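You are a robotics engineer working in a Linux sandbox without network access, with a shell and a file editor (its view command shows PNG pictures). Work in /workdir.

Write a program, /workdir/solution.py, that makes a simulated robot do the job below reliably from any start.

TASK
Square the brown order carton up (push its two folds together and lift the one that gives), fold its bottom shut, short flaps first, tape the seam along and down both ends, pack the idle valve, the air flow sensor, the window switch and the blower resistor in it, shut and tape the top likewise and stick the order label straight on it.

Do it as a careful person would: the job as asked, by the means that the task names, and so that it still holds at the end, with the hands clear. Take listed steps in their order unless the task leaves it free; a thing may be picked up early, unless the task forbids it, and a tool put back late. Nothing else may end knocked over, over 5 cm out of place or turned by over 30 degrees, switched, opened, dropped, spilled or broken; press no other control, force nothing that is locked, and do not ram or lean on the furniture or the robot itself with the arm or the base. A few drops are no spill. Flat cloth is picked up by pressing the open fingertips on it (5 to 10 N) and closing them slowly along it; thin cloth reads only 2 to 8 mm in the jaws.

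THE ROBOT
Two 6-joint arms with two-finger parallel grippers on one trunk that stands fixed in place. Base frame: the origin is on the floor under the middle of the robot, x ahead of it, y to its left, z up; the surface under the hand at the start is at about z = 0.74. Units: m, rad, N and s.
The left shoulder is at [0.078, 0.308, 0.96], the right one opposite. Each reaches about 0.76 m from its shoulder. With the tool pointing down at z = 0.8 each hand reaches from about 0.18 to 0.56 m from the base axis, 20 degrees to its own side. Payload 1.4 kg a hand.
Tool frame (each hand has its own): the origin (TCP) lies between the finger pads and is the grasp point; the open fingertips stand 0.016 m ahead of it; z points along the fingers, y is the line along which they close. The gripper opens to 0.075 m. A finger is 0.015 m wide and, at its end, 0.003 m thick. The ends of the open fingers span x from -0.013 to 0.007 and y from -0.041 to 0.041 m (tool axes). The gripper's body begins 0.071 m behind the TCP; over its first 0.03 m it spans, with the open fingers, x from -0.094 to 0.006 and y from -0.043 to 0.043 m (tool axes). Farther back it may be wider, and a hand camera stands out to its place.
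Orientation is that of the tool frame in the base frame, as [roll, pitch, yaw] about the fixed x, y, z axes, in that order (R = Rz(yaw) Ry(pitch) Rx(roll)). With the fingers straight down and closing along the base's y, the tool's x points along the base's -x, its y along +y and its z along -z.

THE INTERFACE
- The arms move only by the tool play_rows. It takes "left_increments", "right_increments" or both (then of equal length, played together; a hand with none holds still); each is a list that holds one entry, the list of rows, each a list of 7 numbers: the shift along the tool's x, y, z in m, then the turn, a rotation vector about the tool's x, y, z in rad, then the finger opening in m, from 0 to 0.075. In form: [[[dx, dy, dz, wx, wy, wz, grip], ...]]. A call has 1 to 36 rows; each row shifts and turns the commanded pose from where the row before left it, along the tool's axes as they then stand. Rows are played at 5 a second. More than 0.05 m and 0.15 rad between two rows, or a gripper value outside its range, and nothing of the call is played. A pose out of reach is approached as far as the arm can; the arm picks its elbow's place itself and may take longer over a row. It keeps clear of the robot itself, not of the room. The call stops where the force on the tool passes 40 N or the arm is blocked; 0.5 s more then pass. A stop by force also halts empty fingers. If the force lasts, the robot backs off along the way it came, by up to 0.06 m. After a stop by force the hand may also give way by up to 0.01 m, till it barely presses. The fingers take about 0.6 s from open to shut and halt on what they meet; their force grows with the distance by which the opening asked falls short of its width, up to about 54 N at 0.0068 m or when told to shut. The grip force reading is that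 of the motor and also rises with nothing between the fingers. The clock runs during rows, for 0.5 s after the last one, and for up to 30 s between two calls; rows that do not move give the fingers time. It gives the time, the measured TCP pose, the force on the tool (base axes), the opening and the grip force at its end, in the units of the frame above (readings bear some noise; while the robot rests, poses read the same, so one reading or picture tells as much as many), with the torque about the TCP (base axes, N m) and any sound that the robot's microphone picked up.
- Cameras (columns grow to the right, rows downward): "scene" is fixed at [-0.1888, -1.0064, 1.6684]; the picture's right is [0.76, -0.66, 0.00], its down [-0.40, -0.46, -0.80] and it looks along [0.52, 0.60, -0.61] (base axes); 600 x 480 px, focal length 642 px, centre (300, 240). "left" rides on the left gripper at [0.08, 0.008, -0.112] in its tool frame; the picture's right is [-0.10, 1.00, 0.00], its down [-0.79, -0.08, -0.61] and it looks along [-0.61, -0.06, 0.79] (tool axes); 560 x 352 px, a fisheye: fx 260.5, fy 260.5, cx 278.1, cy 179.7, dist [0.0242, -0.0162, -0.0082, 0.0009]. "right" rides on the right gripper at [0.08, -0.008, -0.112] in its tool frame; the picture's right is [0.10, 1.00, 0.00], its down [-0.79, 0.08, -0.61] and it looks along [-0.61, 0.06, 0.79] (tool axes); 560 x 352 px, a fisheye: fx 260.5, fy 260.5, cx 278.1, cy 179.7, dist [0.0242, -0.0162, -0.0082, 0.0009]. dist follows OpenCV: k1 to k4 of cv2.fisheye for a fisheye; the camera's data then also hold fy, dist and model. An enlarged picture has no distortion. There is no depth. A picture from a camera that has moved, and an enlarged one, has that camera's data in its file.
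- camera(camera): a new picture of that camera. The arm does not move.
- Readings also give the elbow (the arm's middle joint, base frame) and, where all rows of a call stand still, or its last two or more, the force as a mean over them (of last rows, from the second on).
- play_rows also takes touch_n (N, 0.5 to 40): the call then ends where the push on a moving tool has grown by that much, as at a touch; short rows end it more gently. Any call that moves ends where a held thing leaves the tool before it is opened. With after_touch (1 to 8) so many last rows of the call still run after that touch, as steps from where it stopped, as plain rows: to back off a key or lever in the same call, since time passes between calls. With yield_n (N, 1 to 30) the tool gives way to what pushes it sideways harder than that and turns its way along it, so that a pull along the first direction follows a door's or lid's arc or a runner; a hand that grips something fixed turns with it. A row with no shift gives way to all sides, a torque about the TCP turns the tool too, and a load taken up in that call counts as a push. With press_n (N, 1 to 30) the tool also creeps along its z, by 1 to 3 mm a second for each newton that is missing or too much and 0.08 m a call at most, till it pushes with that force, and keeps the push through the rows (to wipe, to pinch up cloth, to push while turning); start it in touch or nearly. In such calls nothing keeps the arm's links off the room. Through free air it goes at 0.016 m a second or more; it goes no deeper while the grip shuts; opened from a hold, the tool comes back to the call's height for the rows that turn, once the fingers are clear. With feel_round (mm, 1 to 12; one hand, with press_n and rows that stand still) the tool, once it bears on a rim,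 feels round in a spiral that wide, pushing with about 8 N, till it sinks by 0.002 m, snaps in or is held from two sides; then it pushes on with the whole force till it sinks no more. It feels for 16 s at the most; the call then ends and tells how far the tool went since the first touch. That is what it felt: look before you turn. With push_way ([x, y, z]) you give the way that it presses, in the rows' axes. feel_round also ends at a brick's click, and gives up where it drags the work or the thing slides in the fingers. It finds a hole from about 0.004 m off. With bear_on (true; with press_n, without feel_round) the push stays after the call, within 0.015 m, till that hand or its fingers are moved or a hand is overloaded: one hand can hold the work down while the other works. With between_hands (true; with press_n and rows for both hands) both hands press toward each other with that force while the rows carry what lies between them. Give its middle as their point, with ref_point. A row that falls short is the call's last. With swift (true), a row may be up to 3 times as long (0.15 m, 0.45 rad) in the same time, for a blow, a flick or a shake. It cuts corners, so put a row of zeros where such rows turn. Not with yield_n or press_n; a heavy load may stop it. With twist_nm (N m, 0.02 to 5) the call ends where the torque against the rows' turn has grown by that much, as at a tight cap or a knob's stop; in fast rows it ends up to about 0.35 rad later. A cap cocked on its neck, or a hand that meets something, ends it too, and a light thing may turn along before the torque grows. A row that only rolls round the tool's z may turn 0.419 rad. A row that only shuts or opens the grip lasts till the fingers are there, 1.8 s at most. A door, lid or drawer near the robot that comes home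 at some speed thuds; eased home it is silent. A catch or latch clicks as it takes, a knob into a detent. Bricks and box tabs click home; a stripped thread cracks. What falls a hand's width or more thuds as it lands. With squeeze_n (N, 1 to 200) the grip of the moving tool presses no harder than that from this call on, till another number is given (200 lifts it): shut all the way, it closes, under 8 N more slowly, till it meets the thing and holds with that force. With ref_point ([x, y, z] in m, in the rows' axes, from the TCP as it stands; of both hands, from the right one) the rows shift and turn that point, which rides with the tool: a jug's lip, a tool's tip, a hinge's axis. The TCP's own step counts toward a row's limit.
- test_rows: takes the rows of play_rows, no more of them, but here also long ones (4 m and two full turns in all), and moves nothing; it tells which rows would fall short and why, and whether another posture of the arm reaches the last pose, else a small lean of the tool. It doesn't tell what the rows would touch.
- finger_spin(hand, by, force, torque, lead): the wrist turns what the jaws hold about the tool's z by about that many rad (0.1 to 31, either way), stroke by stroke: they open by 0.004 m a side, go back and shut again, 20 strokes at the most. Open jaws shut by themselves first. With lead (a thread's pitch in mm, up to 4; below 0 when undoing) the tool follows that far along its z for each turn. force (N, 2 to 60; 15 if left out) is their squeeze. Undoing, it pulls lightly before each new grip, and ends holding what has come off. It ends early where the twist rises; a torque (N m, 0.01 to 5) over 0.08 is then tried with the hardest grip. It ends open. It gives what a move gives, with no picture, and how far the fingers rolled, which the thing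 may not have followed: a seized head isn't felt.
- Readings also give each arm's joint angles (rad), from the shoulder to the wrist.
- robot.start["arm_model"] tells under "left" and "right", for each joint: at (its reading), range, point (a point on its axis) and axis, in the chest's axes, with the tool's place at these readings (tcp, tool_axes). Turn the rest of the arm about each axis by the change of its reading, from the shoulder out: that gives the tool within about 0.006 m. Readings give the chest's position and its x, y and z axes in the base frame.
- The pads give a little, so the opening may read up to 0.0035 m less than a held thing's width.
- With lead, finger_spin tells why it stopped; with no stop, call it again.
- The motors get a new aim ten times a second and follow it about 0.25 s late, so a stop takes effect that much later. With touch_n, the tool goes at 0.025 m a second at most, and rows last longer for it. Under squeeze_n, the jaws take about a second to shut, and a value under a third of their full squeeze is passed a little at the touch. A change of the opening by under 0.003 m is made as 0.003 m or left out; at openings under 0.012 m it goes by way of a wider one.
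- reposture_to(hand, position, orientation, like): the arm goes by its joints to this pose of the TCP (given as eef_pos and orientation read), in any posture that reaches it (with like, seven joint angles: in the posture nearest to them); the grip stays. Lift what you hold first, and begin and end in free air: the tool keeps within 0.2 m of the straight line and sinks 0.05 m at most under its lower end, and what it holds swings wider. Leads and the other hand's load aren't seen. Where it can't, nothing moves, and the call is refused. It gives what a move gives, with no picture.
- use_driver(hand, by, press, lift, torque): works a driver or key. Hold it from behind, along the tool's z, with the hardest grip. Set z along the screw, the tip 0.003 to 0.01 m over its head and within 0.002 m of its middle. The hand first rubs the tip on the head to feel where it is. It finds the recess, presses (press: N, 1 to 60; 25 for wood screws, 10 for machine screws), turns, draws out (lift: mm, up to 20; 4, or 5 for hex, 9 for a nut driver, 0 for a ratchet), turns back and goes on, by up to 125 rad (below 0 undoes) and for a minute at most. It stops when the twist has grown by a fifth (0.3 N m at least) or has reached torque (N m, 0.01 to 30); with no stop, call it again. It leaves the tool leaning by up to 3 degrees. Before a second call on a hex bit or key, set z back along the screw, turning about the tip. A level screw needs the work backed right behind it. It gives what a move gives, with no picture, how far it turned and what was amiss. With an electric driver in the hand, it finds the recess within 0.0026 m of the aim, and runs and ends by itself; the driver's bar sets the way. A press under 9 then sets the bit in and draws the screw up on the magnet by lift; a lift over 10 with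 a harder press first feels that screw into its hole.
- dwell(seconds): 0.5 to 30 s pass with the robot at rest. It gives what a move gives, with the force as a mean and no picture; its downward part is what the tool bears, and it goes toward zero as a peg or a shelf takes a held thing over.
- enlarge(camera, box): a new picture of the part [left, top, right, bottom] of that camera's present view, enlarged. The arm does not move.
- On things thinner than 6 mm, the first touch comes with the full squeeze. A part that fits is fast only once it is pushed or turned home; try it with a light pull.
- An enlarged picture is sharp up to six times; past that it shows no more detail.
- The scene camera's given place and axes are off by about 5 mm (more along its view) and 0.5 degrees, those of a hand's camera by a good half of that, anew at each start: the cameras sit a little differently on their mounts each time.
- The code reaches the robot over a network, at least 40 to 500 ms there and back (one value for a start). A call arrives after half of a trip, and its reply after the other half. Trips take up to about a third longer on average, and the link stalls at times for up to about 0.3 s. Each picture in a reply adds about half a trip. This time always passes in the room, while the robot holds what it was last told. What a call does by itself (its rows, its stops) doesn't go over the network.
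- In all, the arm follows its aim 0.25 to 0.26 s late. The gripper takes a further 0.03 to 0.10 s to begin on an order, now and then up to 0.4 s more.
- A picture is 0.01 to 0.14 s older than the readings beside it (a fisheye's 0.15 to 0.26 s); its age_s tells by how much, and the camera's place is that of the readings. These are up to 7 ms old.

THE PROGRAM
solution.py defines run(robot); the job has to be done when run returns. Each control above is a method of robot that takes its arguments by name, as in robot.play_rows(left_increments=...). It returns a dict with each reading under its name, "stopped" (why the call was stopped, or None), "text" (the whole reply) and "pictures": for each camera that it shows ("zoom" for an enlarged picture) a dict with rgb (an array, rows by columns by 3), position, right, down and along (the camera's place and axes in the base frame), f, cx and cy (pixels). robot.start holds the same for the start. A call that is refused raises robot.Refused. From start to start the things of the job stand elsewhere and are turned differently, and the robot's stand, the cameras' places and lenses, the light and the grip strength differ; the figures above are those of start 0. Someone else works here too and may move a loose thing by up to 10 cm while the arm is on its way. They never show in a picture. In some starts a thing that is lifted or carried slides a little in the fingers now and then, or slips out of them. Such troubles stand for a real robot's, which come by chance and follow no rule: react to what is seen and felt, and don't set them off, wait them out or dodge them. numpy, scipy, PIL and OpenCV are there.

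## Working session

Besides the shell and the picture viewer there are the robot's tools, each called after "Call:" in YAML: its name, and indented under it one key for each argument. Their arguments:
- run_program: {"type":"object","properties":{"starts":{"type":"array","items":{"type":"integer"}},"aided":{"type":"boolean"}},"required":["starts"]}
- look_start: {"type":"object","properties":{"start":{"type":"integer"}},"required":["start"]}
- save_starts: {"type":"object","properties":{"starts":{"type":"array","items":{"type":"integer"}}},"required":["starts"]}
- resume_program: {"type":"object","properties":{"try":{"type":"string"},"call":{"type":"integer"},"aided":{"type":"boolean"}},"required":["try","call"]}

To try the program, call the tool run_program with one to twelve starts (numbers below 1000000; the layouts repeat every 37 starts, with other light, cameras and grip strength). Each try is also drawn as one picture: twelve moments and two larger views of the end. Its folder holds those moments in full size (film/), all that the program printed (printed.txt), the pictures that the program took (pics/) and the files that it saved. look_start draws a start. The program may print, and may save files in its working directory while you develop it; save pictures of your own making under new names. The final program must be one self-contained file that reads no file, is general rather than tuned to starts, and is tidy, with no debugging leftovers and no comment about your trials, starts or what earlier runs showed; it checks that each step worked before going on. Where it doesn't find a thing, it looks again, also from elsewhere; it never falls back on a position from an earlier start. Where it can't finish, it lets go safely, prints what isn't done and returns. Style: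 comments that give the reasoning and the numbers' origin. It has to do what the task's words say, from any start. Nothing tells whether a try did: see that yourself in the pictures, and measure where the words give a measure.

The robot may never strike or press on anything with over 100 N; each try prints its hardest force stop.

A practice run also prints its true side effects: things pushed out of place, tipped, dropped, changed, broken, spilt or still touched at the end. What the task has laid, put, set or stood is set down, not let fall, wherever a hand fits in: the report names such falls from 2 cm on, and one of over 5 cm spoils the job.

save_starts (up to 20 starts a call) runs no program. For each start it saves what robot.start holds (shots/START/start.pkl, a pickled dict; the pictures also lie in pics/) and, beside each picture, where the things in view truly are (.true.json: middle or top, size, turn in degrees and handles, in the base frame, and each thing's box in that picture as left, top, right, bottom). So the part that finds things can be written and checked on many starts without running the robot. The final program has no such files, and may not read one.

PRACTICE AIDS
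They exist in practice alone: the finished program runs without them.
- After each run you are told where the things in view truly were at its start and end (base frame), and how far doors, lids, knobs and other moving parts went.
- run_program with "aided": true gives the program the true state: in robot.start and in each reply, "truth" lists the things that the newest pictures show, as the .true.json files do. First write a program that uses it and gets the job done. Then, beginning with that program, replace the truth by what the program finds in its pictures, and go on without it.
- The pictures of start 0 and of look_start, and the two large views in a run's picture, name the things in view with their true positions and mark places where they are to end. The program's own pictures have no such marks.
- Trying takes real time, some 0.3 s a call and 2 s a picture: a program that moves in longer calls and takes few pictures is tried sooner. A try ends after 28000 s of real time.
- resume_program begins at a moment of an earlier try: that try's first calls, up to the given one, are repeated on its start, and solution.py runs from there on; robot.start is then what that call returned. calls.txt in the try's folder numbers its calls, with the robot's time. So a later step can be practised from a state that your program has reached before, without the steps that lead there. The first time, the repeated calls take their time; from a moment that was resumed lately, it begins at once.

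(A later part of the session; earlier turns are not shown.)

```bash
cd /workdir; for d in runs/094_* runs/103_*; do awk -v d=$(basename $d) '/ seen \[/{s=$0; sub(/.*\| true /,"",s)} /across err/{print d, $0, "|", s}' $d/log.txt; done | cut -c1-170; sed -n 266,280p runs/103_start118/calls.txt | cut -c1-200; ls runs/103_start118/film
```

```text
094_start100    r across err [ 3.  3. 15.] [-4.  0. 18.] | bbf=50 fbf=46 lbf=88 rbf=93 lw=89 [ -4.  -1. -10.] 0.3
094_start101    r across err [ 2.  5. 14.] [-3. -0. 19.] | bbf=51 fbf=46 lbf=87 lw=90 [  7. -10.  -7.] -2.4
094_start101    r across err [-15.   0. -21.] [-4. -1. 15.] | btf=40 ftf=51 ltf=88 rtf=91 lw=90 [  8. -15.  -6.] -2.8
094_start102    r across err [ -7.   3. -16.] [-0.  1. 13.] | bbf=52 fbf=42 lbf=88 lw=89 [-9. -1. -5.] 2.0
094_start103    r across err [ -9.   4. -16.] [ 1. -1. 13.] | bbf=50 fbf=48 lbf=88 rbf=93 lw=90 [ -2. -22. -12.] -3.6
094_start104    r across err [-5. -2. -9.] [ 3. -2. 19.] | bbf=52 fbf=44 lbf=88 rbf=93 lw=89 [  3.  -2. -10.] -1.3
094_start104    r across err [-12.   4. -18.] [-2.  0. 15.] | btf=47 ftf=50 ltf=88 rtf=88 [ 3.  0. -9.] -0.0
094_start104    r across err [-12.  -1. -19.] [-3. -1. 14.] | btf=53 ftf=53 ltf=88 rtf=88 lw=91 [ 2. -1. -8.] -0.8
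094_start107    r across err [ -3.   2. -10.] [ 0.  2. 12.] | bbf=50 fbf=46 lbf=88 rbf=92 lw=89 [ 4. 10. -6.] 0.2
094_start107    r across err [-12.   1. -16.] [-3. -1. 16.] | btf=43 ftf=51 ltf=88 rtf=93 lw=90 [ 4. 13. -5.] 1.6
094_start108    r across err [ -0.  -4. -12.] [-0.  0. 14.] | bbf=52 fbf=47 lbf=88 rbf=93 lw=89 [ -3.   6. -11.] 2.3
094_start108    r across err [ 6.  4. 28.] [-8. -1. 23.] | btf=46 ftf=50 ltf=88 rtf=88 [ -4.  11. -10.] 1.4
094_start108    r across err [-0. -2. -9.] [ 3.  2. 12.] | btf=46 ftf=50 ltf=88 rtf=88 lw=91 [ -4.   4. -10.] 1.6
094_start108    r across err [  8. -14.  -8.] [ 2. -2.  8.] | btf=53 ftf=53 ltf=88 rtf=88 lw=91 [ -2.   4. -10.] 1.6
094_start109    r across err [-10.   3. -16.] [-0.  1. 13.] | bbf=51 fbf=47 lbf=88 rbf=92 lw=91 [-9.  0. -6.] -0.7
094_start109    r across err [ -9.  -5. -18.] [ 2.  1. 12.] | btf=39 ftf=51 ltf=87 rtf=96 lw=90 [-14.  -3.  -5.] 0.3
094_start110    r across err [ -1.  -5. -15.] [-0.  0. 13.] | bbf=50 fbf=46 rbf=92 lw=88 [-5.  3. -4.] 1.1
094_start110    r across err [ 9.  1. 23.] [-10.   0.  24.] | btf=44 ftf=51 ltf=87 rtf=87 lw=90 [-3.  3. -3.] 0.6
094_start111    r across err [ -1.  -5. -15.] [ 0.  1. 14.] | bbf=50 fbf=46 lbf=88 lw=89 [ 6. 10. -5.] 2.7
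103_start112    r across err [ -2.  -0. -10.] [ 2. -1. 15.] | bbf=51 fbf=42 lw=88 [-3.  6. -4.] 1.4
103_start112    r across err [ -9.  -6. -17.] [ 0. -0. 13.] | btf=46 ftf=51 ltf=88 rtf=88 lw=91 [-5.  5. -3.] 0.7
103_start116    r across err [-11.   5. -16.] [ 0. -1. 14.] | bbf=48 fbf=46 lbf=88 rbf=92 lw=89 [ 2.  2. -7.] 1.6
103_start118    r across err [ 7.  8. 27.] [-2.  1. 19.] | bbf=52 fbf=40 lbf=88 lw=89 [ 1.  2. -7.] 0.5
103_start119    r across err [ 5.  6. 18.] [-3.  0. 18.] | bbf=51 fbf=48 lbf=87 rbf=92 lw=90 [  3.   5. -11.] 1.8
103_start119    r across err [  4.  -4. -12.] [ 2.  2. 13.] | btf=46 ftf=50 ltf=87 rtf=95 lw=90 [  3.   6. -11.] 1.5
103_start120    r across err [-11.  -0. -19.] [-1.  1. 14.] | bbf=47 fbf=50 lbf=92 rbf=88 lw=91 [-0. -0. -8.] -0.2
103_start120    r across err [ -2.   0. -16.] [ 1. -0. 10.] | btf=50 ftf=47 ltf=88 rtf=88 lw=91 [-6. -6. -7.] -0.5
103_start121    r across err [ -5.  -6. -13.] [ 0. -1. 14.] | bbf=50 fbf=46 lbf=88 lw=89 [-14.  -7.  -6.] -1.2
103_start121    r across err [ 8. -2. 25.] [-9.  1. 23.] | btf=46 ftf=50 ltf=88 rtf=90 lw=89 [-12.  -6.  -5.] -1.5
103_start121    r across err [ 7.  5. 25.] [-8. -2. 23.] | btf=47 ftf=50 ltf=88 rtf=90 lw=89 [-12.  -5.  -5.] -1.2
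103_start122    r across err [-10.  -6. -18.] [ 2.  1. 12.] | bbf=48 fbf=46 lbf=88 lw=89 [-22.  -7.  -3.] -0.3
103_start123    r across err [ -5.  -2. -12.] [ 2.  1. 14.] | bbf=53 fbf=48 rbf=92 lw=88 [-2.  7. -5.] 1.4
103_start123    r across err [-11.   0. -17.] [-3. -0. 15.] | btf=40 ftf=52 ltf=88 rtf=88 [-2. 12. -4.] 1.4
266 601.4 s camera
267 605.5 s play_rows
268 611.1 s play_rows
269 612.1 s play_rows
270 613.1 s play_rows
271 614.5 s play_rows
272 617.5 s play_rows
273 619.0 s play_rows
274 621.1 s play_rows
275 622.5 s play_rows
276 624.5 s play_rows
277 627.9 s play_rows
278 634.4 s play_rows
279 637.0 s play_rows
280 638.1 s dwell
00_0s.png
01_25s.png
02_73s.png
03_99s.png
04_123s.png
05_164s.png
06_260s.png
07_330s.png
08_411s.png
09_510s.png
10_709s.png
11_751s.png
```

```bash
cd /workdir; for d in runs/094_* runs/103_*; do grep -A3 "across err" $d/log.txt | grep -v "^--" | awk -v d=$(basename $d) '/across/{printf "\n%s", d} {s=$0; sub(/.*\| true /,"",s); gsub(/ +/," ",s); printf "%s |", s}'; done | cut -c1-230
```

```text
094_start100 r across err [ 3. 3. 15.] [-4. 0. 18.] | l hold err [ 2. -3. -3.] [ 1. -1. 21.] | l alone err [ 2. -3. -3.] [-0. -1. 20.] |rbf=93 ftf=4 lw=89 [ -1. 4. -10.] -0.2 |
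094_start101 r across err [ 2. 5. 14.] [-3. -0. 19.] | l hold err [ 6. -3. -2.] [ 2. -0. 20.] | l alone err [ 6. -4. -2.] [ 1. -1. 20.] |ftf=5 lw=90 [ 9. -8. -7.] -1.1 |
094_start101 r across err [-15. 0. -21.] [-4. -1. 15.] | l hold err [ 4. -1. -2.] [ 1. -1. 21.] | l alone err [ 4. -2. -2.] [ 1. -1. 20.] |btf=90 ftf=90 ltf=90 rtf=91 lw=90 [ 3. -13. -6.] -2.3 |
094_start102 r across err [ -7. 3. -16.] [-0. 1. 13.] | l hold err [-1. -4. -4.] [-0. -1. 20.] | l alone err [-1. -4. -4.] [-1. 1. 19.] |ftf=4 lw=89 [-10. 6. -5.] 0.0 |
094_start103 r across err [ -9. 4. -16.] [ 1. -1. 13.] | l hold err [ 6. -7. 7.] [ 1. -2. 22.] | l alone err [ 7. -8. 7.] [ 0. -1. 22.] |rbf=93 lw=90 [ -3. -20. -12.] -2.6 |
094_start104 r across err [-5. -2. -9.] [ 3. -2. 19.] | l hold err [-9. 6. -4.] [-1. 1. 24.] | l alone err [-9. 6. -5.] [-1. 2. 23.] |rbf=93 btf=-3 ftf=11 lw=89 [10. 6. -9.] -0.7 |
094_start104 r across err [-12. 4. -18.] [-2. 0. 15.] | l hold err [-2. -1. -5.] [ 1. -1. 20.] | l alone err [-2. -2. -5.] [ 1. -1. 21.] |btf=90 ftf=90 ltf=90 rtf=90 lw=91 [ 2. -2. -8.] -0.4 |
094_start104 r across err [-12. -1. -19.] [-3. -1. 14.] | l hold err [-3. 1. -5.] [-1. -0. 20.] | l alone err [-2. 1. -5.] [ 0. -1. 20.] |btf=90 ftf=90 ltf=90 rtf=90 lw=91 [ 1. -2. -9.] -0.3 |
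094_start107 r across err [ -3. 2. -10.] [ 0. 2. 12.] | l hold err [-2. -3. -6.] [ 0. -0. 20.] | l alone err [-1. -4. -5.] [ 1. -1. 21.] |rbf=92 ftf=9 lw=90 [ 8. 12. -6.] 2.4 |
094_start107 r across err [-12. 1. -16.] [-3. -1. 16.] | l hold err [-5. 2. -5.] [ 1. -0. 21.] | l alone err [-5. 2. -5.] [-0. -1. 20.] |btf=90 ftf=90 ltf=90 rtf=93 lw=90 [ 3. 9. -5.] 1.9 |
094_start108 r across err [ -0. -4. -12.] [-0. 0. 14.] | l hold err [-13. 7. -4.] [-2. 2. 23.] | l alone err [-14. 7. -5.] [-4. 4. 23.] |rbf=93 ftf=4 lw=89 [ 2. 13. -11.] -0.0 |
094_start108 r across err [ 6. 4. 28.] [-8. -1. 23.] |MISSED the long flaps do not shut | gun [549] match 0.96 [ 0.484 -0.64 0.769] 21 [ 3. 6. -10.] 2.3 |btf=46 ftf=50 ltf=88 rtf=88 lw=91 [ -4. 4. -10.] 1.6 |
094_start108 r across err [-0. -2. -9.] [ 3. 2. 12.] | l hold err [-12. 7. -5.] [-1. 2. 24.] | l alone err [-12. 7. -5.] [-0. 1. 25.] |btf=90 ftf=90 ltf=90 rtf=90 lw=91 [ -1. 12. -10.] 1.0 |
094_start108 r across err [ 8. -14. -8.] [ 2. -2. 8.] | l hold err [-10. 2. -4.] [-1. -0. 24.] | >> [648] stopped in row 8 (right hand): the held thing left the tool; the commanded pose is now the measured one |MISSED stopped in r
094_start109 r across err [-10. 3. -16.] [-0. 1. 13.] | l hold err [-4. -2. -5.] [ 0. -2. 20.] | l alone err [-3. -3. -5.] [ 1. -1. 20.] |rbf=92 ftf=5 lw=90 [-3. 4. -6.] -0.2 |
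094_start109 r across err [ -9. -5. -18.] [ 2. 1. 12.] | l hold err [-5. -1. -5.] [-0. 2. 20.] | l alone err [-5. -2. -6.] [-1. 2. 20.] |btf=90 ftf=90 ltf=90 rtf=96 lw=90 [-6. 4. -5.] 0.9 |
094_start110 r across err [ -1. -5. -15.] [-0. 0. 13.] | l hold err [-2. -3. -6.] [-0. -1. 20.] | l alone err [-1. -4. -6.] [ 0. -2. 19.] |rbf=92 ftf=6 lw=88 [-2. 4. -4.] 0.3 |
094_start110 r across err [ 9. 1. 23.] [-10. 0. 24.] | l hold err [-3. -0. -6.] [ 0. 1. 21.] | l alone err [-3. -1. -6.] [-1. 1. 20.] |btf=90 ftf=90 ltf=90 rtf=90 lw=90 [-3. 3. -3.] -0.2 |
094_start111 r across err [ -1. -5. -15.] [ 0. 1. 14.] | l hold err [ 2. -4. -9.] [ 0. 0. 21.] | l alone err [ 3. -4. -9.] [-1. 2. 19.] |ftf=7 lw=89 [ 8. 16. -5.] 0.9 |
103_start112 r across err [ -2. -0. -10.] [ 2. -1. 15.] | l hold err [-12. 8. -9.] [-2. 2. 24.] | l alone err [-13. 8. -9.] [-2. 2. 24.] |ftf=10 lw=88 [ 3. 10. -4.] -1.0 |
103_start112 r across err [ -9. -6. -17.] [ 0. -0. 13.] | l hold err [-2. -2. -5.] [ 1. -2. 21.] | l alone err [-1. -2. -5.] [ 1. -2. 21.] |btf=90 ftf=90 ltf=90 rtf=90 lw=91 [-3. 5. -3.] 1.0 |
103_start116 r across err [-11. 5. -16.] [ 0. -1. 14.] | l hold err [-3. -4. -4.] [ 2. -3. 21.] | l alone err [-2. -5. -4.] [ 1. -1. 21.] |rbf=92 ftf=5 lw=89 [ 6. 7. -7.] 0.5 |
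103_start118 r across err [ 7. 8. 27.] [-2. 1. 19.] |MISSED the long flaps do not shut | >> [278] heard: thud, thud | gun [284] match 0.96 [ 0.48 -0.661 0.76 ] 21 [ 5. 9. -6.] 0.8 |
103_start119 r across err [ 5. 6. 18.] [-3. 0. 18.] | l hold err [-2. -6. 1.] [ 1. -0. 21.] | l alone err [-1. -6. 1.] [-0. -1. 20.] |rbf=92 ftf=3 lw=90 [ 2. 9. -11.] 1.7 |
103_start119 r across err [ 4. -4. -12.] [ 2. 2. 13.] | l hold err [-11. 8. -0.] [-1. 1. 25.] | l alone err [-11. 8. -1.] [-1. 3. 26.] |btf=90 ftf=90 ltf=90 rtf=95 lw=90 [ 5. 11. -10.] 1.7 |
103_start120 r across err [-11. -0. -19.] [-1. 1. 14.] | l hold err [-0. 1. -4.] [-1. -1. 20.] | l alone err [ 0. 0. -5.] [ 0. -1. 20.] |lbf=92 btf=5 lw=90 [ 0. 5. -8.] 0.7 |
103_start120 r across err [ -2. 0. -16.] [ 1. -0. 10.] | l hold err [-13. 13. -7.] [-1. 3. 25.] | l alone err [-14. 13. -7.] [-2. 4. 25.] |btf=90 ftf=90 ltf=90 rtf=90 lw=91 [-3. 3. -7.] 0.1 |
103_start121 r across err [ -5. -6. -13.] [ 0. -1. 14.] | l hold err [-8. 10. -4.] [-1. 2. 21.] | l alone err [-8. 10. -4.] [-1. 2. 21.] |lw=89 [-14. -7. -6.] -1.2 |
103_start121 r across err [ 8. -2. 25.] [-9. 1. 23.] |MISSED the long flaps do not shut | gun [559] match 0.97 [ 0.541 -0.573 0.758] 32 [-18. -8. -5.] -0.1 |btf=47 ftf=50 ltf=88 rtf=90 lw=89 [-12. -5. -5.] -1.2 |
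103_start121 r across err [ 7. 5. 25.] [-8. -2. 23.] | l hold err [-6. -1. -5.] [ 1. -1. 21.] | l alone err [-6. -2. -5.] [ 1. -1. 20.] |btf=90 ftf=90 ltf=90 rtf=90 lw=89 [-12. -8. -5.] -0.7 |
103_start122 r across err [-10. -6. -18.] [ 2. 1. 12.] | l hold err [ -4. -2. -10.] [ 0. 1. 20.] | l alone err [ -4. -3. -10.] [ 1. 0. 20.] |ftf=5 lw=90 [-22. -7. -3.] -0.5 |
103_start123 r across err [ -5. -2. -12.] [ 2. 1. 14.] | l hold err [-10. 12. -6.] [-0. 0. 20.] | l alone err [-10. 12. -6.] [ 0. 1. 20.] |rbf=92 ftf=6 lw=88 [ 5. 15. -5.] 0.4 |
103_start123 r across err [-11. 0. -17.] [-3. -0. 15.] | l hold err [-10. -1. -7.] [ 0. 0. 19.] | l alone err [-9. -2. -7.] [-0. 1. 21.] |btf=90 ftf=90 ltf=90 rtf=90 lw=91 [-2. 10. -4.] 1.7 |
```

```bash
cd /workdir; cat dev/dbg.py | head -80; cat dev/x_fold.py | head -70
```

```text
import pickle, time
np.set_printoptions(precision=4, suppress=True, linewidth=200)
TRUTH = {}
Arm.force=property(lambda self:np.array(self.readings[self.side + "_ft_force"]))
_call0 = Arms.call
NCALL = [0]
def _take(r):
    for t in r.get('truth', []): TRUTH[t['name'].replace('brown order carton ', '')] = t
def _call(self, control, **a):
    r = _call0(self, control, **a); NCALL[0] += 1
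    _take(r)
    if control in ('play_rows', 'dwell'):
        for l in r['text'].split('\n'):
            if l.strip() and not l.startswith(('clock', 'left_', 'right_', 'chest', 'left joints', 'right joints', 'truth', 'stops so far')): print('   >> [%d]' % NCALL[0], l[:200])
    return r
Arms.call = _call
_init0 = Arms.__init__
def _init(self, robot):
    _take(robot.start)
    if 'left_eef_pos' not in robot.start: robot.start.update(robot.dwell(seconds=.5)); NCALL[0] += 1
    _init0(self, robot)
Arms.__init__ = _init
def rep(g, h, tag=''):
    a = g.arm[h]; m = a.tool; c = a.aim
    print(tag, h, 'err', ((at(m, a.push_at) - at(c, a.push_at)) @ (g.carton.frame[:3,:3] if hasattr(g,'carton') else np.eye(3)) * 1000).round(), 'F', a.force, 'gap', a.gap)
def cam(g, c): return g.call('camera', camera=c)['pictures'][c]
def fproj(p, P):
    d = np.asarray(P) - p['position']; x, y, z = d @ p['right'], d @ p['down'], d @ p['along']
    if p.get('model') != 'fisheye': return np.stack([x / z * p['f'] + p['cx'], y / z * p['f'] + p['cy']], -1)
    r = np.hypot(x, y) + 1e-12; t = np.arctan2(r, z); k = p['dist']
    t = t * (1 + k[0] * t**2 + k[1] * t**4 + k[2] * t**6 + k[3] * t**8)
    return np.stack([x / r * t * p['f'] + p['cx'], y / r * t * p['fy'] + p['cy']], -1)
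_SC = []
def zoomat(g, P, w=150):
    if not _SC: _SC.append(cam(g, 'scene'))
    c = np.clip(fproj(_SC[0], P), [w / 2, w * .4], [600 - w / 2, 480 - w * .4])
    return g.call('enlarge', camera='scene', box=[int(b) for b in (c[0] - w / 2, c[1] - w * .4, c[0] + w / 2, c[1] + w * .4)])['pictures']['zoom']
def hzoom(g, h, P, w=200):
    c = np.clip(fproj(cam(g, h), P), [w / 2, w * .4], [560 - w / 2, 352 - w * .4])
    return g.call('enlarge', camera=h, box=[int(b) for b in (c[0] - w / 2, c[1] - w * .4, c[0] + w / 2, c[1] + w * .4)])['pictures']['zoom']
def angles(g, c='scene'):
    TRUTH.clear(); cam(g, c)
    short = lambda k: ''.join(w[0] for w in k.split())
    t = TRUTH.get('inside', {})
    print('   t=%.1f' % g.readings['clock'], ' '.join('%s=%.0f' % (short(k), t['now']) for k, t in sorted(TRUTH.items(), key=lambda x: x[0].split()[::-1]) if 'now' in t and abs(t['now'])>2.5 and 'wall' not in k), t.get('top'), t.get('yaw'))
class _P(pickle.Pickler):
    def persistent_id(self, o):
        if isinstance(o, type) and o.__module__ == Arms.__module__: return o.__name__
class _U(pickle.Unpickler):
    def persistent_load(self, n): return globals()[n]
def save(g, name='state', **extra):
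    import os
    if os.path.exists(name + '.pkl'): name += '_%d' % NCALL[0]
    _P(open(name + '.pkl', 'wb')).dump(({k: v for k, v in g.__dict__.items() if k not in ('robot', 'patches')}, extra, NCALL[0])); print('SAVED', name, 'after call', NCALL[0], 't=%.0f' % g.readings['clock'])
def load(g, run, name='state'):
    d, extra, n = _U(open('/workdir/runs/%s/%s.pkl' % (run, name), 'rb')).load()
    if hasattr(g, 'readings') and not globals().get('DRY'): d.pop('readings')
    g.__dict__.update(d); NCALL[0] += n
    for a in g.arm.values(): a.readings = g.readings
    return extra
def box_true(g,guess=None):
    """box frame from the truth of whatever is in view: origin mid walls, x along, z bottom->top"""
    TRUTH.clear()
    for c in ('scene','left','right'): cam(g,c)
    short = lambda k: ''.join(w[0] for w in k.split())
    print('   t=%.1f' % g.readings['clock'], ' '.join('%s=%.0f' % (short(k), t['now']) for k, t in sorted(TRUTH.items(), key=lambda x: x[0].split()[::-1]) if 'now' in t and abs(t['now'])>2.5 and k not in ('back wall','right wall')),end='')
    return box_of(TRUTH)
def box_of(TRUTH,show=1):
    M={'left wall':None}
    A=[];B=[]
    for w,(x,y,h) in {'front':(0,.085,.0505),'back':(0,-.085,.0505),'left':(-.12,0,.0465),'right':(.12,0,.0465)}.items():
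        if w+' wall' in TRUTH: A.append([x,y,0]);B.append(TRUTH[w+' wall']['centre'])
        for e,s in (('bottom',-1),('top',1)):
            k='%s %s flap'%(w,e)
            if k in TRUTH: A.append([x,y,s*h]);B.append(TRUTH[k]['pivot'])
    A=np.array(A,float);B=np.array(B)
    if len(A)<3: return None
    R=Rotation.align_vectors(B-B.mean(0),A-A.mean(0))[0].as_matrix();T=pose(B.mean(0)-R@A.mean(0),R)
    show and print('  box',T[:3,3].round(3),'yaw %.1f'%heading(T[:3,0]),'z',T[:3,2].round(2))
    return T
import sys
DRY='dry' in sys.argv[0]
def say(*a,**k): print(*a,file=sys.stderr if DRY else sys.stdout,**k)
def show(side,way,w,tag=''):
    say(tag,[tuple(int(v) for v in np.degrees([np.pi-q[1:4].sum(),q[4],q[5]]).round()) for q in inverse(side,np.array(way))[0]])
def why(g,side,way,boxes,opening=None):
    out=[]
    for k,T in enumerate(way):
        q,room=inverse(side,T); c,r=body_balls(side,q,g.arm[side].grip if opening is None else opening,g.arm[side].load)
        bx=boxes[k] if isinstance(boxes[0],list) else boxes
        D=np.array([b.distance(c)-r for b in bx]+[g.gaps(side,q,[],opening)[1]])[:,2:]; i,j=np.unravel_index(D.argmin(),D.shape)
        out.append('room %.2f box%d ball%d %.0f'%(room,i,j+2,1000*D.min()))
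    say(' | '.join(out))
def note(g,side,way,costs): show(side,way,0,sys._getframe(1).f_code.co_name+' '+side+str(np.round(costs,2)))
TRACE=True
def trace(g,side,tag,short=0):
    if TRACE:
        a=g.arm[side]; print('  ',side[0],tag,'err',((at(a.tool,a.push_at)-at(a.aim,a.push_at))*1000).round(),a.force.round(),end=''); None if short else angles(g) if TRACE>1 else print()
def truth_line():
    short = lambda k: ''.join(w[0] for w in k.split())
    return ' '.join('%s=%.0f' % (short(k), t['now']) for k, t in sorted(TRUTH.items(), key=lambda x: x[0].split()[::-1]) if 'now' in t and abs(t['now'])>2.5 and k not in ('back wall','right wall') and not ('bottom' in k and abs(t['now']-90)<1.5))
def seen(g,views,c,match):
    B=box_of(TRUTH,0)
    print('  seen [%d] t=%.0f match %.3f'%(NCALL[0],g.readings['clock'],match),c.middle.round(3),'yaw %.1f shear %.1f'%(heading(c.frame[:3,0]),c.shear),'moved',((c.middle-g.carton.middle)*1000).round()[:2],'| true',truth_line(),*([] if B is None else [((c.middle-B[:3,3])*1000).round(),wrap(heading(c.frame[:3,0])-heading(B[:3,0]),180).round(1)])); TRUTH.clear()
    cv2.imwrite('seen%04d.jpg'%NCALL[0],np.hstack([overlay(v,c.boxes(),1) for v in views]))
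def seen_gun(g,views,match,G):
    t=TRUTH.get('red tape gun'); print('  gun [%d] match %.2f'%(NCALL[0],match),G[:3,3].round(3),round(heading(G[:3,0])),*([((G[:3,3]-t['centre'])*1000).round(),round(wrap(heading(G[:3,0])-t['yaw']),1)] if t else []))
    if len(views)<5 and not DRY: cv2.imwrite('seen%04d.jpg'%NCALL[0],np.hstack([overlay(v,[at(G,s) for s in GUN_SHAPE],1) for v in views]))
def gun_error(g,pic=0):
    if DRY or not g.carton: return
    a=g.arm[RIGHT]; G=a.tool@inv(g.gun_hold); TRUTH.clear(); (TRACE>1 or pic and 'truth' in g.readings) and cam(g,'scene'); t=TRUTH.get('red tape gun'); C=g.carton.frame; B=box_of(TRUTH,0); e=''
    if t and B is not None and t.get('handles'):
        y=B[:3,1]*np.sign(B[:3,1]@C[:3,1]); c,h=[(np.array(p)-B[:3,3])@y*1000 for p in (t['centre'],t['handles'][0])]; e='TRUE h%.0f c%.0f r%.0f'%(h,c,c+1.5*(c-h))
    print('  [%d] gap %.4f roller'%(NCALL[0],a.gap),(at(inv(C)@G,ROLLER)*1000).round(),'F',(a.force@C[:3,:3]).round(),e,*[x for x in truth_line().split() if x[0] in 'fb' and 30<int(x.split('=')[1])<89])
    TRACE>1 and zoomat(g,at(G,ROLLER),150)

NAMES=('idle valve','air flow sensor','window switch','blower resistor')
def seen_parts(g,views,found):
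    print('  parts [%d]'%NCALL[0],' | '.join('%.3f %.3f y%d m%.2f'%(*p[:2,3],wrap(heading(p[:3,0]),180),m) for p,m in found))
    if len(views)<5: cv2.imwrite('part%04d.jpg'%NCALL[0],np.hstack([overlay(v,[part_box(p,PART) for p,m in found],1) for v in views]))
def parts_true(g):
    if DRY: return
    print('   true',' | '.join('%s %s y%d t%d'%(n[0],(at(inv(g.carton.frame),TRUTH[n]['centre'])*1000).round(),wrap(TRUTH[n]['yaw']-heading(g.carton.frame[:3,0]),180),TRUTH[n].get('tilt',0)) for n in NAMES if n in TRUTH))
def label_true(g,side):
    if DRY or TRACE<2: return
    a=g.arm[side]; TRUTH.clear(); cam(g,'scene'); t=TRUTH.get('order label',{}); f=TRUTH.get('label feeder',{})
    print('  [%d] gap %.4f tip'%(NCALL[0],a.gap),a.tip.round(3),'err',((a.tip-at(a.aim,TIP))*1000).round(),'F',a.force.round(),'label',t.get('centre'),t.get('yaw'),'tilt',t.get('tilt'),t.get('foot_top_z'),t.get('size'),'feeder',f.get('centre'))
    zoomat(g,t.get('centre',a.tip),110)
```

```bash
cd /workdir; cat dev/m_label.py; cat dev/m_shove.py; grep -n "set_down" dev/m_*.py
```

```text
# ------------------------------------------------------------------ the label
# Held by its free end, the tab, it bends a third of the way along, and the rest droops by 15 degrees.

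TAB, REST, DROOP = LABEL[0] / 3, LABEL[0] * 2 / 3, 15
# Ways to hold the tab: place along its edge, turn on it and which way round. The jaws take 0.018 of the 0.024 that overhang.
TAB_HOLDS = grid((-0.02, 0, 0.02), range(-45, 46, 15), (1, -1))
TAB_WAYS = arm_plane(np.radians(TAB_HOLDS[:, 1]))[0]
TAB_GRIPS = held_at(TAB_HOLDS[:, :1] * Y + (0.018 - TAB - 0.007 * np.abs(TAB_WAYS[:, 1:2])) * X, frame_zy(TAB_WAYS, TAB_HOLDS[:, 2:] * Z))


def tab_frame(bend):
    """On the bend, turned with the tab, in the frame of the lying label."""
    return pose((TAB - LABEL[0] / 2) * X, rot(Y, bend))


def hanging_boxes(tab, droop=DROOP):
    half = LABEL[1] / 2
    return [Box(tab, (-TAB, -half, 0), (0, half, 0)), Box(tab @ pose(R=rot(Y, droop)), (0, -half, 0), (REST, half, 0))]


class Labelling(Packing):

    def look_for_label(self):
        points = Box(self.label, -LABEL / 2, LABEL / 2).corners()
        side = min(SIDES, key=lambda side: length(points[0] - FOOT[side]))
        self.make_room(side)
        self.find_label([self.look_at(side, points, 0.25, again) for again in range(2)])

    def bend_costs(self, side, labels, bends, boxes):
        """For each label and grip the best bend of the tab, and its cost."""
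        poses = np.array([labels[:, None] @ tab_frame(bend) @ TAB_GRIPS for bend in bends])
        costs = np.max([self.strain(side, pose(z * Z) @ poses, boxes, touching=10, opening=0.02, alone=True)[1] for z in (0, 0.06)], 0)
        costs += (np.array(bends)[:, None, None] / 40) ** 2
        return np.array(bends)[costs.argmin(0)], costs.min(0)

    def plan_label(self, frame):
        """It goes amid either long flap, either way round, as the sheet shows it."""
        places = np.array([frame @ standing(0, y, yaw, CARD / 2) for y in (FLAP / 2, -FLAP / 2) for yaw in (0, 180)])
        boxes, plans = self.boxes("carton") + [hull(WALL, CARD / 2).placed(frame)], []
        for side in SIDES:
            first, taking = self.bend_costs(side, self.label @ pose([0 * X, -0.03 * X - 0.015 * Z]), (10, 20, 30), boxes)
            last, laying = self.bend_costs(side, places, (22, 32, 42), boxes)
            laying += over(length(places[:, None, :2, 3] - FOOT[other(side)][:2]) - 0.62, 0.04)       # the other hand has to help
            costs = taking.max(0) + laying + 15 * np.abs(TAB_HOLDS[:, 0]) + (TAB_HOLDS[:, 1] / 50) ** 2
            place, hold = np.unravel_index(costs.argmin(), costs.shape)
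            plans.append((costs.min(), side, TAB_GRIPS[hold], first[0, hold], places[place], last[place, hold]))
        return min(plans, key=lambda plan: plan[0])

    def take_label(self, side, grip, bend):
        T, ahead = self.label @ tab_frame(bend) @ grip, self.label[:3, 0]
        self.make_room(side)
        self.go(side, pose(-0.03 * ahead) @ T, 0.055)
        self.line({side: T}, pace=0.008)
        self.settle(side)
        self.set_grip(side, 0, 6, squeeze_n=200)
        self.line({side: pose(0.012 * ahead + 0.07 * Z) @ T}, pace=0.005)
        balls = at(inv(grip) @ pose(R=rot(Y, DROOP)), grid((0.01, 0.04, 0.065), (-0.025, 0.025), [0]))
        self.arm[side].load = np.c_[balls, np.full(len(balls), 0.018)]

    def true_grip(self, side, grip):
        """How the label really hangs in the jaws, as the other hand sees it."""
        arm = self.arm[side]
        tab, load, arm.load = arm.tool @ inv(grip), arm.load, arm.load[:0]
        self.solids["label"], views = hanging_boxes(tab), []
        for again in range(3):
            views.append(self.look_at(other(side), np.vstack(corners_of(self.solids["label"])), 0.25, again))
            found, match = fit(patches_of(views, "paper", at(tab, 0.02 * X), 0.1),
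                               lambda x, y, yaw, droop: corners_of(hanging_boxes(tab @ standing(x, y, yaw, 0), droop)),
                               np.array([0, 0, 0, DROOP]), (0.004, 0.004, 6, 3))
            print('  hanging', found, match); DRY or cv2.imwrite('seen%04d.jpg' % NCALL[0], overlay(views[-1], hanging_boxes(tab @ standing(*found[:3], 0), found[3])))
            if match > 0.8:
                del self.solids["label"]
                return inv(standing(*found[:3], 0)) @ grip
        del self.solids["label"]
        raise Missed("the label does not hang in the jaws")

    def lay_label(self, side, grip, place, bend):
        """Its far edge comes down first, where it belongs, and the hand swings round that edge. Then the other
        hand presses it on, so that the glue lets go of the lower finger."""
        helper, ahead = other(side), place[:3, 0]
        swing = [pose(REST * ((1 - np.cos(angle)) * ahead + np.sin(angle) * Z)) @ place @ tab_frame(bend)
                 for angle in np.radians(np.linspace(bend + DROOP, 0, 5))]
        self.go(side, pose(0.035 * Z) @ swing[0] @ grip)
        grip = self.true_grip(side, grip)
        self.line({side: pose(0.02 * Z) @ swing[0] @ grip}, pace=0.005)
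        self.settle(side, within=0.001)
        self.line({side: swing[0] @ grip}, pace=0.003)
        self.line({side: [tab @ grip for tab in swing]}, pace=0.003)
        save(self, 'laid')
        spots = at(place, grid((0.03, 0.045), (-0.02, 0, 0.02), [0]))
        options = np.concatenate([poking(spot, attitudes(helper, spot, range(-20, 61, 10)), Z) for spot in spots])
        press = self.beside(helper, options, 0.03, self.boxes(), 0, swept(side, [swing[-1] @ grip], self.arm[side].load))
        self.go(helper, pose(0.03 * Z) @ press, 0)
        self.press_on(helper, press)
        # The hand rises as it opens, so that the lower finger stays where it is.
        opened = pose(0.008 * swing[-1][:3, 2]) @ swing[-1] @ grip
        self.line({side: opened}, pace=0.002, grip={side: 0.016})
        self.line({side: pose(-0.04 * swing[-1][:3, 0]) @ opened}, pace=0.004)
        self.line({helper: pose(0.03 * Z) @ press}, pace=0.006, push={helper: 0 * Z})

    def press_on(self, side, T):
        self.line({side: T}, pace=0.006)
        self.stay([side], 5, push={side: -8 * Z})

    def smooth_label(self):
        """A fingertip presses on all of it in turn; a stroke would drag the carton along."""
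        place = self.carton.frame @ self.label_on_carton
        moves = pose(grid((0.044, 0, -0.044), (0, -0.025, 0.025), [0]) @ place[:3, :3].T)
        plans = [(*self.easiest(side, poking(place[:3, 3], attitudes(side, place[:3, 3], range(-20, 51, 10), (-15, 0, 15)), Z),
                                moves, self.boxes(), touching=4, opening=0, alone=True), side) for side in SIDES]
        T, cost, side = min(plans, key=lambda plan: plan[1] + plan[0][2, 2])
        note(self, side, [T], [cost])
        self.make_room(side)
        self.go(side, pose(0.03 * Z) @ moves[0] @ T, 0)
        for move in moves:
            self.line({side: pose(0.015 * Z) @ move @ T}, pace=0.012)
            self.press_on(side, move @ T)
            trace(self, side, 'press')
            self.line({side: pose(0.015 * Z) @ move @ T}, pace=0.005, push={side: 0 * Z})
        self.check_label(place)

    def check_label(self, place):
        points, views = Box(place, -LABEL / 2, LABEL / 2).corners(), []
        for side in SIDES:
            self.make_room(side)
            views.append(self.look_at(side, points, 0.3))
            found, match = fit(patches_of(views, "paper", place[:3, 3], 0.1), lambda *move: [Box(place @ standing(*move, 0), -LABEL / 2, LABEL / 2).corners()],
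                               np.zeros(3), (0.006, 0.006, 4))
            print('  label', found, match); label_true(self, side)
            if match > 0.8 and abs(found[2]) < 6:
                return
        raise Failed("the label does not sit straight on the carton")

    def stick_label(self):
        for _ in range(4):
            frame = self.carton.frame
            places, room = self.places(heading(frame[:3, 0]) + np.array([-15, 0, 15, 30]))
            goal = self.better_place(frame, places[np.argsort(over(0.1 - room, 0.04) + 6 * remoteness(places, frame))[:150:10]],
                                     lambda place: self.plan_label(place)[0], 1.5)
            if goal is None:
                break
            self.shove_carton(goal)
        self.look_for_label()
        cost, side, grip, first, place, last = self.plan_label(self.carton.frame)
        note(self, side, [self.label @ tab_frame(first) @ grip, place @ tab_frame(last) @ grip], [cost])
        self.take_label(side, grip, first)
        self.lay_label(side, grip, place, last)
        self.label_on_carton = inv(self.carton.frame) @ place

# ------------------------------------------------------------------ shoving and dragging things over the table

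GYRATION = 0.135                              # about how far from its middle the carton bears on the table


def all_standing(xs, ys, yaws, z):
    x, y, yaw = grid(xs, ys, yaws).T
    return pose(np.c_[x, y, 0 * x + z], frame_zx(Z, arm_plane(np.radians(yaw))[0]))


def at_each(frames, points):
    return points @ np.swapaxes(frames[:, :3, :3], 1, 2) + frames[:, None, :3, 3]


def hull(height, top=FLAP):
    """The carton as one box in its own frame."""
    return Box(pose(), (-LONG / 2 - CARD, -SHORT / 2 - CARD, -height), (LONG / 2 + CARD, SHORT / 2 + CARD, top))


def remoteness(frames, goal):
    """About how far the corners of cartons lie from the goal's. Half a turn changes nothing."""
    return length(frames[..., :2, 3] - goal[:2, 3]) + 0.15 * np.arccos(np.abs(frames[..., :3, 0] @ goal[:3, 0]).clip(0, 1))


class Shoving(Finding):

    def room_round(self, frames, thing, overhang=0.02, boxes=None):
        """How clear of the other things and of the table's edge a box would be in each frame."""
        points = at_each(frames, thing.points())
        return np.min([box.distance(points).min(1) for box in boxes or self.boxes("carton")]
                      + [within(self.outline, points).min(1) + overhang], 0)

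    def better_place(self, frame, places, cost_at, gain):
        """The nearby place that makes the next step easiest, if it gains that much over the present one."""
        now = cost_at(frame)
        costs = [cost_at(place) + 3 * remoteness(place, frame) for place in places if now > gain]
        print('  cost here %.1f best %.1f' % (now, min(costs, default=now)))
        return places[np.argmin(costs)] if min(costs, default=now) < now - gain else None

    def shove_carton(self, goal):
        carton = self.carton
        carton.frame = self.shove(carton.frame, hull(carton.height, 0).placed(carton.frame), GYRATION, goal, self.solids["carton"])
        self.find_carton()

    def plan_shove(self, side, edge, inward, depth, moves, boxes):
        """The pose in which the shut fingers reach that deep past a point of an upper edge, and its cost."""
        R = attitudes(side, edge, range(-30, 61, 10), range(-60, 61, 15), range(-100, 101, 25))
        R = R[(rise(R, -inward) > -35) & (rise(R, Z) > 15)]
        tips, ridges = (ends @ np.swapaxes(R, 1, 2) for ends in (RIDGE_START, RIDGE_WAY))
        lowest = tips[..., 2].min(1, keepdims=True)
        under = np.concatenate([tips, tips + ridges * ((lowest + depth - tips[..., 2]) / ridges[..., 2]).clip(0)[..., None]], 1)
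        foremost = under[np.arange(len(R)), (under @ inward).argmax(1)]
        options = pose(edge - np.c_[foremost[:, :2], lowest + depth], R)
        return self.easiest(side, options, [pose(-0.018 * inward), *moves], boxes, over(10 - rise(R, -inward), 45),
                            touching=4, opening=0, alone=True)

    def shove(self, frame, thing, gyration, goal, own):
        """One push with a fingertip on a side of a box, towards the goal and with a second push in mind. frame lies at the
        thing's balance; own are its boxes among the solids. Gives the frame that should result."""
        boxes, shape = self.boxes(*own), thing.placed(inv(frame))
        depth, stride, pushes = min(2 * thing.half[2], 0.03), gyration / 27, []
        for turn, aside in product(INWARD.values(), np.linspace(-0.7, 0.7, 5)):
            inward, along = rot(Z, turn).T[:2]
            spot = at(shape.frame, (aside * along - inward + Z) * shape.half)
            # With dry friction it slides along the push and turns by the push's leverage.
            step = pose(stride * inward, turn_by(stride * cross(spot, inward) * Z / gyration ** 2))
            where = at(frame, spot), frame[:3, :3] @ inward, depth
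            cost, side = min((self.plan_shove(side, *where, [], boxes)[1], side) for side in SIDES)
            if cost < 4 and min(box.distance(where[0] - 0.018 * where[1] - depth * Z) for box in boxes) > 0.008:
                pushes += [(cost, side, where, np.array([np.linalg.matrix_power(step, k) for k in range(0, count, 2)]))
                           for count in range(3, 20, 2)]
        if not pushes:
            return frame
        ease, steps = np.array([push[0] for push in pushes]) / 100, np.array([push[3][-1] for push in pushes])
        first = remoteness(frame @ steps, goal)
        second = (remoteness((frame @ steps)[:, None] @ steps, goal) + ease + 0.015).min(1)
        wanted = min(0.03, self.room_round(frame[None], shape, 0.05, boxes)[0])
        costs = 0.25 * first + np.minimum(first, second) + over(wanted - self.room_round(frame @ steps, shape, 0.05, boxes), 0.08)
        plans = []
        for k in np.argsort(costs + ease)[:40]:
            _, side, where, way = pushes[k]
            if len(plans) < 8:
                moves = frame @ way @ inv(frame)
                T, cost = self.plan_shove(side, *where, moves[-1:], boxes)
                plans += [(costs[k] + cost / 100 + over(cost - 4, 10), side, where[1], T, moves, cost)] * bool(cost < 6)
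        if not plans:
            return frame
        _, side, inward, T, moves, cost = min(plans, key=lambda plan: plan[0])
        note(self, side, [T], [cost, 1000 + 1000 * remoteness(frame, goal), 1000 + 1000 * remoteness(moves[-1] @ frame, goal)])
        print('  shove from', frame[:2, 3].round(3), round(heading(frame[:3, 0])), 'to', (moves[-1] @ frame)[:2, 3].round(3), round(heading((moves[-1] @ frame)[:3, 0])), 'goal', goal[:2, 3].round(3), round(heading(goal[:3, 0])))
        off = pose(-0.018 * inward) @ T
        self.make_room(side)
        self.go(side, pose(0.03 * Z) @ off, 0)
        self.line({side: off}, pace=0.008, push={side: -Z * (thing.half[2] < 0.02)})       # by a low thing it slides on the table
        self.line({side: list(moves @ T)}, pace=0.008)
        self.line({side: [moves[-1] @ off, pose(0.03 * Z) @ moves[-1] @ off]}, pace=0.012, push={side: 0 * Z})
        return moves[-1] @ frame

    def plan_drag(self, side, track, boxes):
        R = attitudes(side, track.mean(0), range(0, 76, 5))
        steps = [poking(spot, R, Z) for spot in track]
        # The thing may hang back by a step, and the arm must not be stretched straight then.
        liking = [1 + R[:, 2, 2] + slippery(R, Z) + over(-inverse(side, before)[1], 0.05) for before in steps[:1] + steps[:-1]]
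        return self.choose(side, steps, [boxes] * len(track), liking, touching=4, opening=0, alone=True)

    def drag(self, tracks, press, boxes):
        """Fingertips bear on a thing's top and take it along their tracks. The table holds back with some 0.4 of the pressure."""
        ways = {side: self.plan_drag(side, track, boxes)[0] for side, track in tracks.items()}
        for side, track in tracks.items(): note(self, side, ways[side], [self.plan_drag(side, track, boxes)[1], 1000 + 1000 * length(track[-1] - track[0])])
        for side in SIDES:
            self.park(side)
        for side, way in ways.items():
            self.go(side, pose(0.025 * Z) @ way[0], 0)
        self.settle(*ways, within=0.003)
        self.line({side: way[0] for side, way in ways.items()}, pace=0.008)
        self.stay(ways, 3, push=dict.fromkeys(ways, -press * Z))
        self.line(ways, pace=0.006, rest=2, push={side: press * (0.4 * unit(track[-1] - track[0]) - Z) for side, track in tracks.items()})
        for side in ways: trace(self, side, 'there')
        self.line({side: pose(0.04 * Z) @ way[-1] for side, way in ways.items()}, pace=0.008, push=dict.fromkeys(ways, 0 * Z))

    def draw_in(self, frame, own, spot, press, costs_of):
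        """Drag a thing by one spot to a place nearby where it is much easier to take, if there is one. Gives its frame."""
        boxes, shifts = self.boxes(*own), grid(*[np.linspace(-0.1, 0.1, 9)] * 2, [0])
        room = np.min([self.room_round(pose(share * shifts), box, 0, boxes) for box in own for share in (0.5, 1)], 0)
        staying = length(shifts).argmin()
        costs = costs_of(pose(shifts) @ frame) + over(min(0.02, room[staying]) - room, 0.003) + 10 * length(shifts)
        track = at(frame, spot) + np.linspace(0, shifts[costs.argmin()], 3)
        cost, side = min((self.plan_drag(side, track, boxes)[1], side) for side in SIDES)
        print('  draw in: %.1f to %.1f, reach %.1f' % (costs[staying], costs.min(), cost), shifts[costs.argmin()])
        if cost > 8 or costs.min() > 0.7 * costs[staying]:
            return frame
        self.drag({side: track}, press, boxes)
        return pose(track[-1] - track[0]) @ frame
dev/m_pack.py:73:        self.set_down(RIGHT, way)
dev/m_pack.py:126:        self.set_down(side, [pose(z * Z) @ place @ grip for z in (0.05, 0.001)])
dev/m_plan.py:194:    def set_down(self, side, way):
dev/m_plan.py:220:                    self.set_down(side, [pose(z * Z) @ self.arm[side].taken_at for z in (0.05, 0)])
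dev/m_tape.py:181:        self.set_down(RIGHT, [pose(z * Z) @ place @ grip for z in (0.045, 0)])
```

```bash
cd /workdir; for s in 114 117 112; do echo "#### $s"; sed -n '/== 2/,/== 3/p' runs/103_start$s/log.txt | head -22 | cut -c1-200; done; sed -n '/== 11/,$p' runs/103_start123/log.txt | head -20 | cut -c1-200
```

```text
#### 114
== 2 squaring the carton up [29] t=47
  cost here 0.6 best 0.6
open_carton right[0.66] [(2, 47, -48)]
open_carton left[0.66] [(45, -3, -53)]
gap 0.01678137606823929 0.017
   r in err [ -5. -13.   7.] [-2. -6.  1.]   l 0 err [-0. -4.  1.] [-6. 13.  4.]   r 0 err [2. 6. 8.] [-2. -5. -1.]
   l 0 err [-2. -5.  2.] [-3. 11.  4.]   r 0 err [3. 8. 9.] [-3. -8. -1.]
   l 6 err [ 4. -1.  2.] [-1. 13.  5.]   r 6 err [ 1. 16.  1.] [ -4. -14.  -1.]
   l 7 err [7. 1. 3.] [-3. 21.  8.]   r 7 err [ 0. 25.  3.] [ -6. -18.  -1.]
   l 16 err [10.  2.  2.] [-4. 20.  7.]   r 16 err [-3. 24. -1.] [ -4. -14.  -1.]
   l 40 err [11.  4.  2.] [3. 3. 3.]   r 40 err [-4. 20. -3.] [-0. -8. -0.]
   l 60 err [12.  4.  2.] [-2.  7.  3.]   r 60 err [-4. 14. -5.] [ 0. -7.  1.]
   l 80 err [12.  4.  2.] [-1.  8.  3.]   r 80 err [-4. 18. -4.] [ 0. -6.  2.]
   r 85 err [-18.  -7. -20.] [-1. -0.  1.]
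   r 136 err [-13.   1. -13.] [-1. -2.  2.]
  seen [55] t=141 match 0.563 [ 0.381 -0.343  0.818] yaw -131.2 shear -64.0 moved [-39.  17.] | true lw=19 [-20.  35.  67.] -14.2
  seen [59] t=148 match 0.750 [ 0.4   -0.351  0.818] yaw -109.4 shear -88.2 moved [-20.   8.] | true lw=19 [12. 35. 75.] 17.2
  seen [63] t=153 match 0.752 [ 0.399 -0.361  0.818] yaw -109.4 shear -90.0 moved [-21.  -1.] | true lw=19 [11. 25. 75.] 17.2
  seen [67] t=158 match 0.739 [ 0.396 -0.368  0.818] yaw -110.0 shear -89.4 moved [-24.  -9.] | true lw=19 [ 9. 18. 75.] 16.6
  seen [71] t=164 match 0.732 [ 0.394 -0.381  0.818] yaw -111.0 shear -89.6 moved [-26. -22.] | true lw=19 [ 6.  5. 75.] 15.6
SAVED s3 after call 71 t=164
== 3 standing it up [71] t=164
#### 117
== 2 squaring the carton up [60] t=119
  cost here 0.7 best 0.7
open_carton right[0.77] [(-12, 35, -34)]
open_carton left[0.77] [(46, -1, -34)]
gap 0.012007705204444873 0.0122
   r in err [ 0. -6.  1.] [ 3. -8. -1.]   l 0 err [-12. -17.   4.] [-0.  0.  2.]   r 0 err [ 6. 33. 11.] [ 2. -5. -2.]
  cost here 6.0 best 0.3
drag left[   0.09 1058.12] [(25, -4, -82), (25, -3, -84), (25, -2, -85), (25, -2, -87), (25, -1, -88)]
drag right[   0.   1058.12] [(0, 0, 57), (0, 0, 55), (0, 0, 53), (0, 0, 51), (0, 0, 48)]
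   l there err [ -7.   5. -14.] [-2.  9.  5.]
   r there err [3. 2. 2.] [ 4. -1.  4.]
  flat now [ 0.384 -0.342] -100
  cost here 0.3 best 0.3
open_carton right[0.38] [(-12, 37, -41)]
open_carton left[0.38] [(44, -7, -38)]
gap 0.00965159892992121 0.0099
   r in err [ 0. -7.  1.] [ 1. -7. -1.]   l 0 err [-6.  0. -6.] [0. 5. 2.]   r 0 err [ 3. 11.  5.] [ 2. -9. -2.]
   l 0 err [-5. -0. -6.] [1. 8. 3.]   r 0 err [ 2. 14.  4.] [-2. -9. -2.]
   l 6 err [-4.  2. -8.] [1. 9. 2.]   r 6 err [-3. 29.  5.] [ -2. -10.  -3.]
   l 7 err [-3.  1. -8.] [ 2. 13.  5.]   r 7 err [-5. 34.  9.] [ -5. -17.  -1.]
   l 16 err [-3.  3. -8.] [3. 9. 3.]   r 16 err [-7. 33.  7.] [ -1. -13.  -2.]
   l 40 err [ -3.   6. -10.] [0. 4. 1.]   r 40 err [-4. 19.  1.] [ 1. -8. -1.]
#### 112
== 2 squaring the carton up [59] t=108
  cost here 2.5 best 0.3
drag left[   0.09 1035.46] [(25, -2, -100), (25, -2, -101), (25, -2, -102), (25, -1, -102), (25, -1, -103)]
drag right[   0.   1035.46] [(0, 0, 42), (0, 0, 41), (0, 0, 39), (0, 0, 38), (0, 0, 37)]
   l there err [ 5.  2. -1.] [-2.  7.  7.]
   r there err [3. 3. 5.] [4. 2. 5.]
  flat now [ 0.439 -0.323] -90
  cost here 0.3 best 0.3
open_carton right[0.37] [(0, 45, -44)]
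open_carton left[0.37] [(30, -14, -50)]
gap 0.014950471620501787 0.0152
   r in err [-0. -4.  2.] [ 3. -7. -1.]   l 0 err [-3. -3.  1.] [-0.  6.  4.]   r 0 err [-1.  4.  2.] [ 0. -8. -1.]
   l 0 err [-4. -4.  1.] [0. 7. 4.]   r 0 err [-1.  6.  3.] [  2. -15.  -1.]
   l 6 err [-1. -1.  1.] [-2. 11.  7.]   r 6 err [-6. 11.  1.] [  1. -13.  -1.]
   l 7 err [ 0. -1.  1.] [ 1. 14.  8.]   r 7 err [-8. 16.  2.] [  1. -21.  -0.]
   l 16 err [1. 1. 1.] [-2. 14.  8.]   r 16 err [-9. 16.  4.] [  2. -17.   1.]
   l 40 err [2. 2. 1.] [-1.  8.  5.]   r 40 err [-6. 14.  0.] [  3. -11.   1.]
   l 60 err [2. 3. 1.] [-2.  6.  6.]   r 60 err [-6. 15. -1.] [ 4. -7.  2.]
   l 80 err [2. 3. 1.] [-2.  6.  4.]   r 80 err [-11.  21.  -4.] [ 3. -5.  1.]
   r 85 err [-11.  -5. -10.] [ 2. -5.  7.]
   r 136 err [-4. -2. -5.] [ 1. -2.  5.]
  seen [101] t=229 match 0.978 [ 0.436 -0.218  0.818] yaw -94.6 shear 3.0 moved [-3. 14.] | true lw=94 [-2.  5. -5.] 0.2
== 11 laying the label on [699] t=1664
  cost here 1.0 best 1.0
stick_label left[1.05] [(65, 69, 72), (60, 49, 78)]
  hanging [ 0.0005  0.0007  7.9492 19.0418] 0.58580846
  hanging [-0.0004 -0.0017  5.466  18.0378] 0.7374744
  hanging [-0.0007 -0.003   4.1004 17.9617] 0.78753066
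MISSED the label does not hang in the jaws
  seen [731] t=1734 match 0.993 [ 0.494 -0.148  0.786] yaw -47.6 shear 0.0 moved [ 2. -3.] | true btf=90 ftf=90 ltf=90 rtf=90 lw=91 [ 0.  9. -4.] 1.7
  rivals [(8370, 0.0, 1516, 276, 0.98)]
  cost here 1.0 best 1.0
Traceback (most recent call last):
  File "solution.py", line 2715, in run
    g.persist(steps[k][1]); save(g,'s%d'%(k+1) if k else 'found')
    ~~~~~~~~~^^^^^^^^^^^^^
  File "solution.py", line 2537, in persist
    return step()
  File "solution.py", line 2514, in stick_label
    self.look_for_label()
    ~~~~~~~~~~~~~~~~~~~^^
  File "solution.py", line 2398, in look_for_label
```

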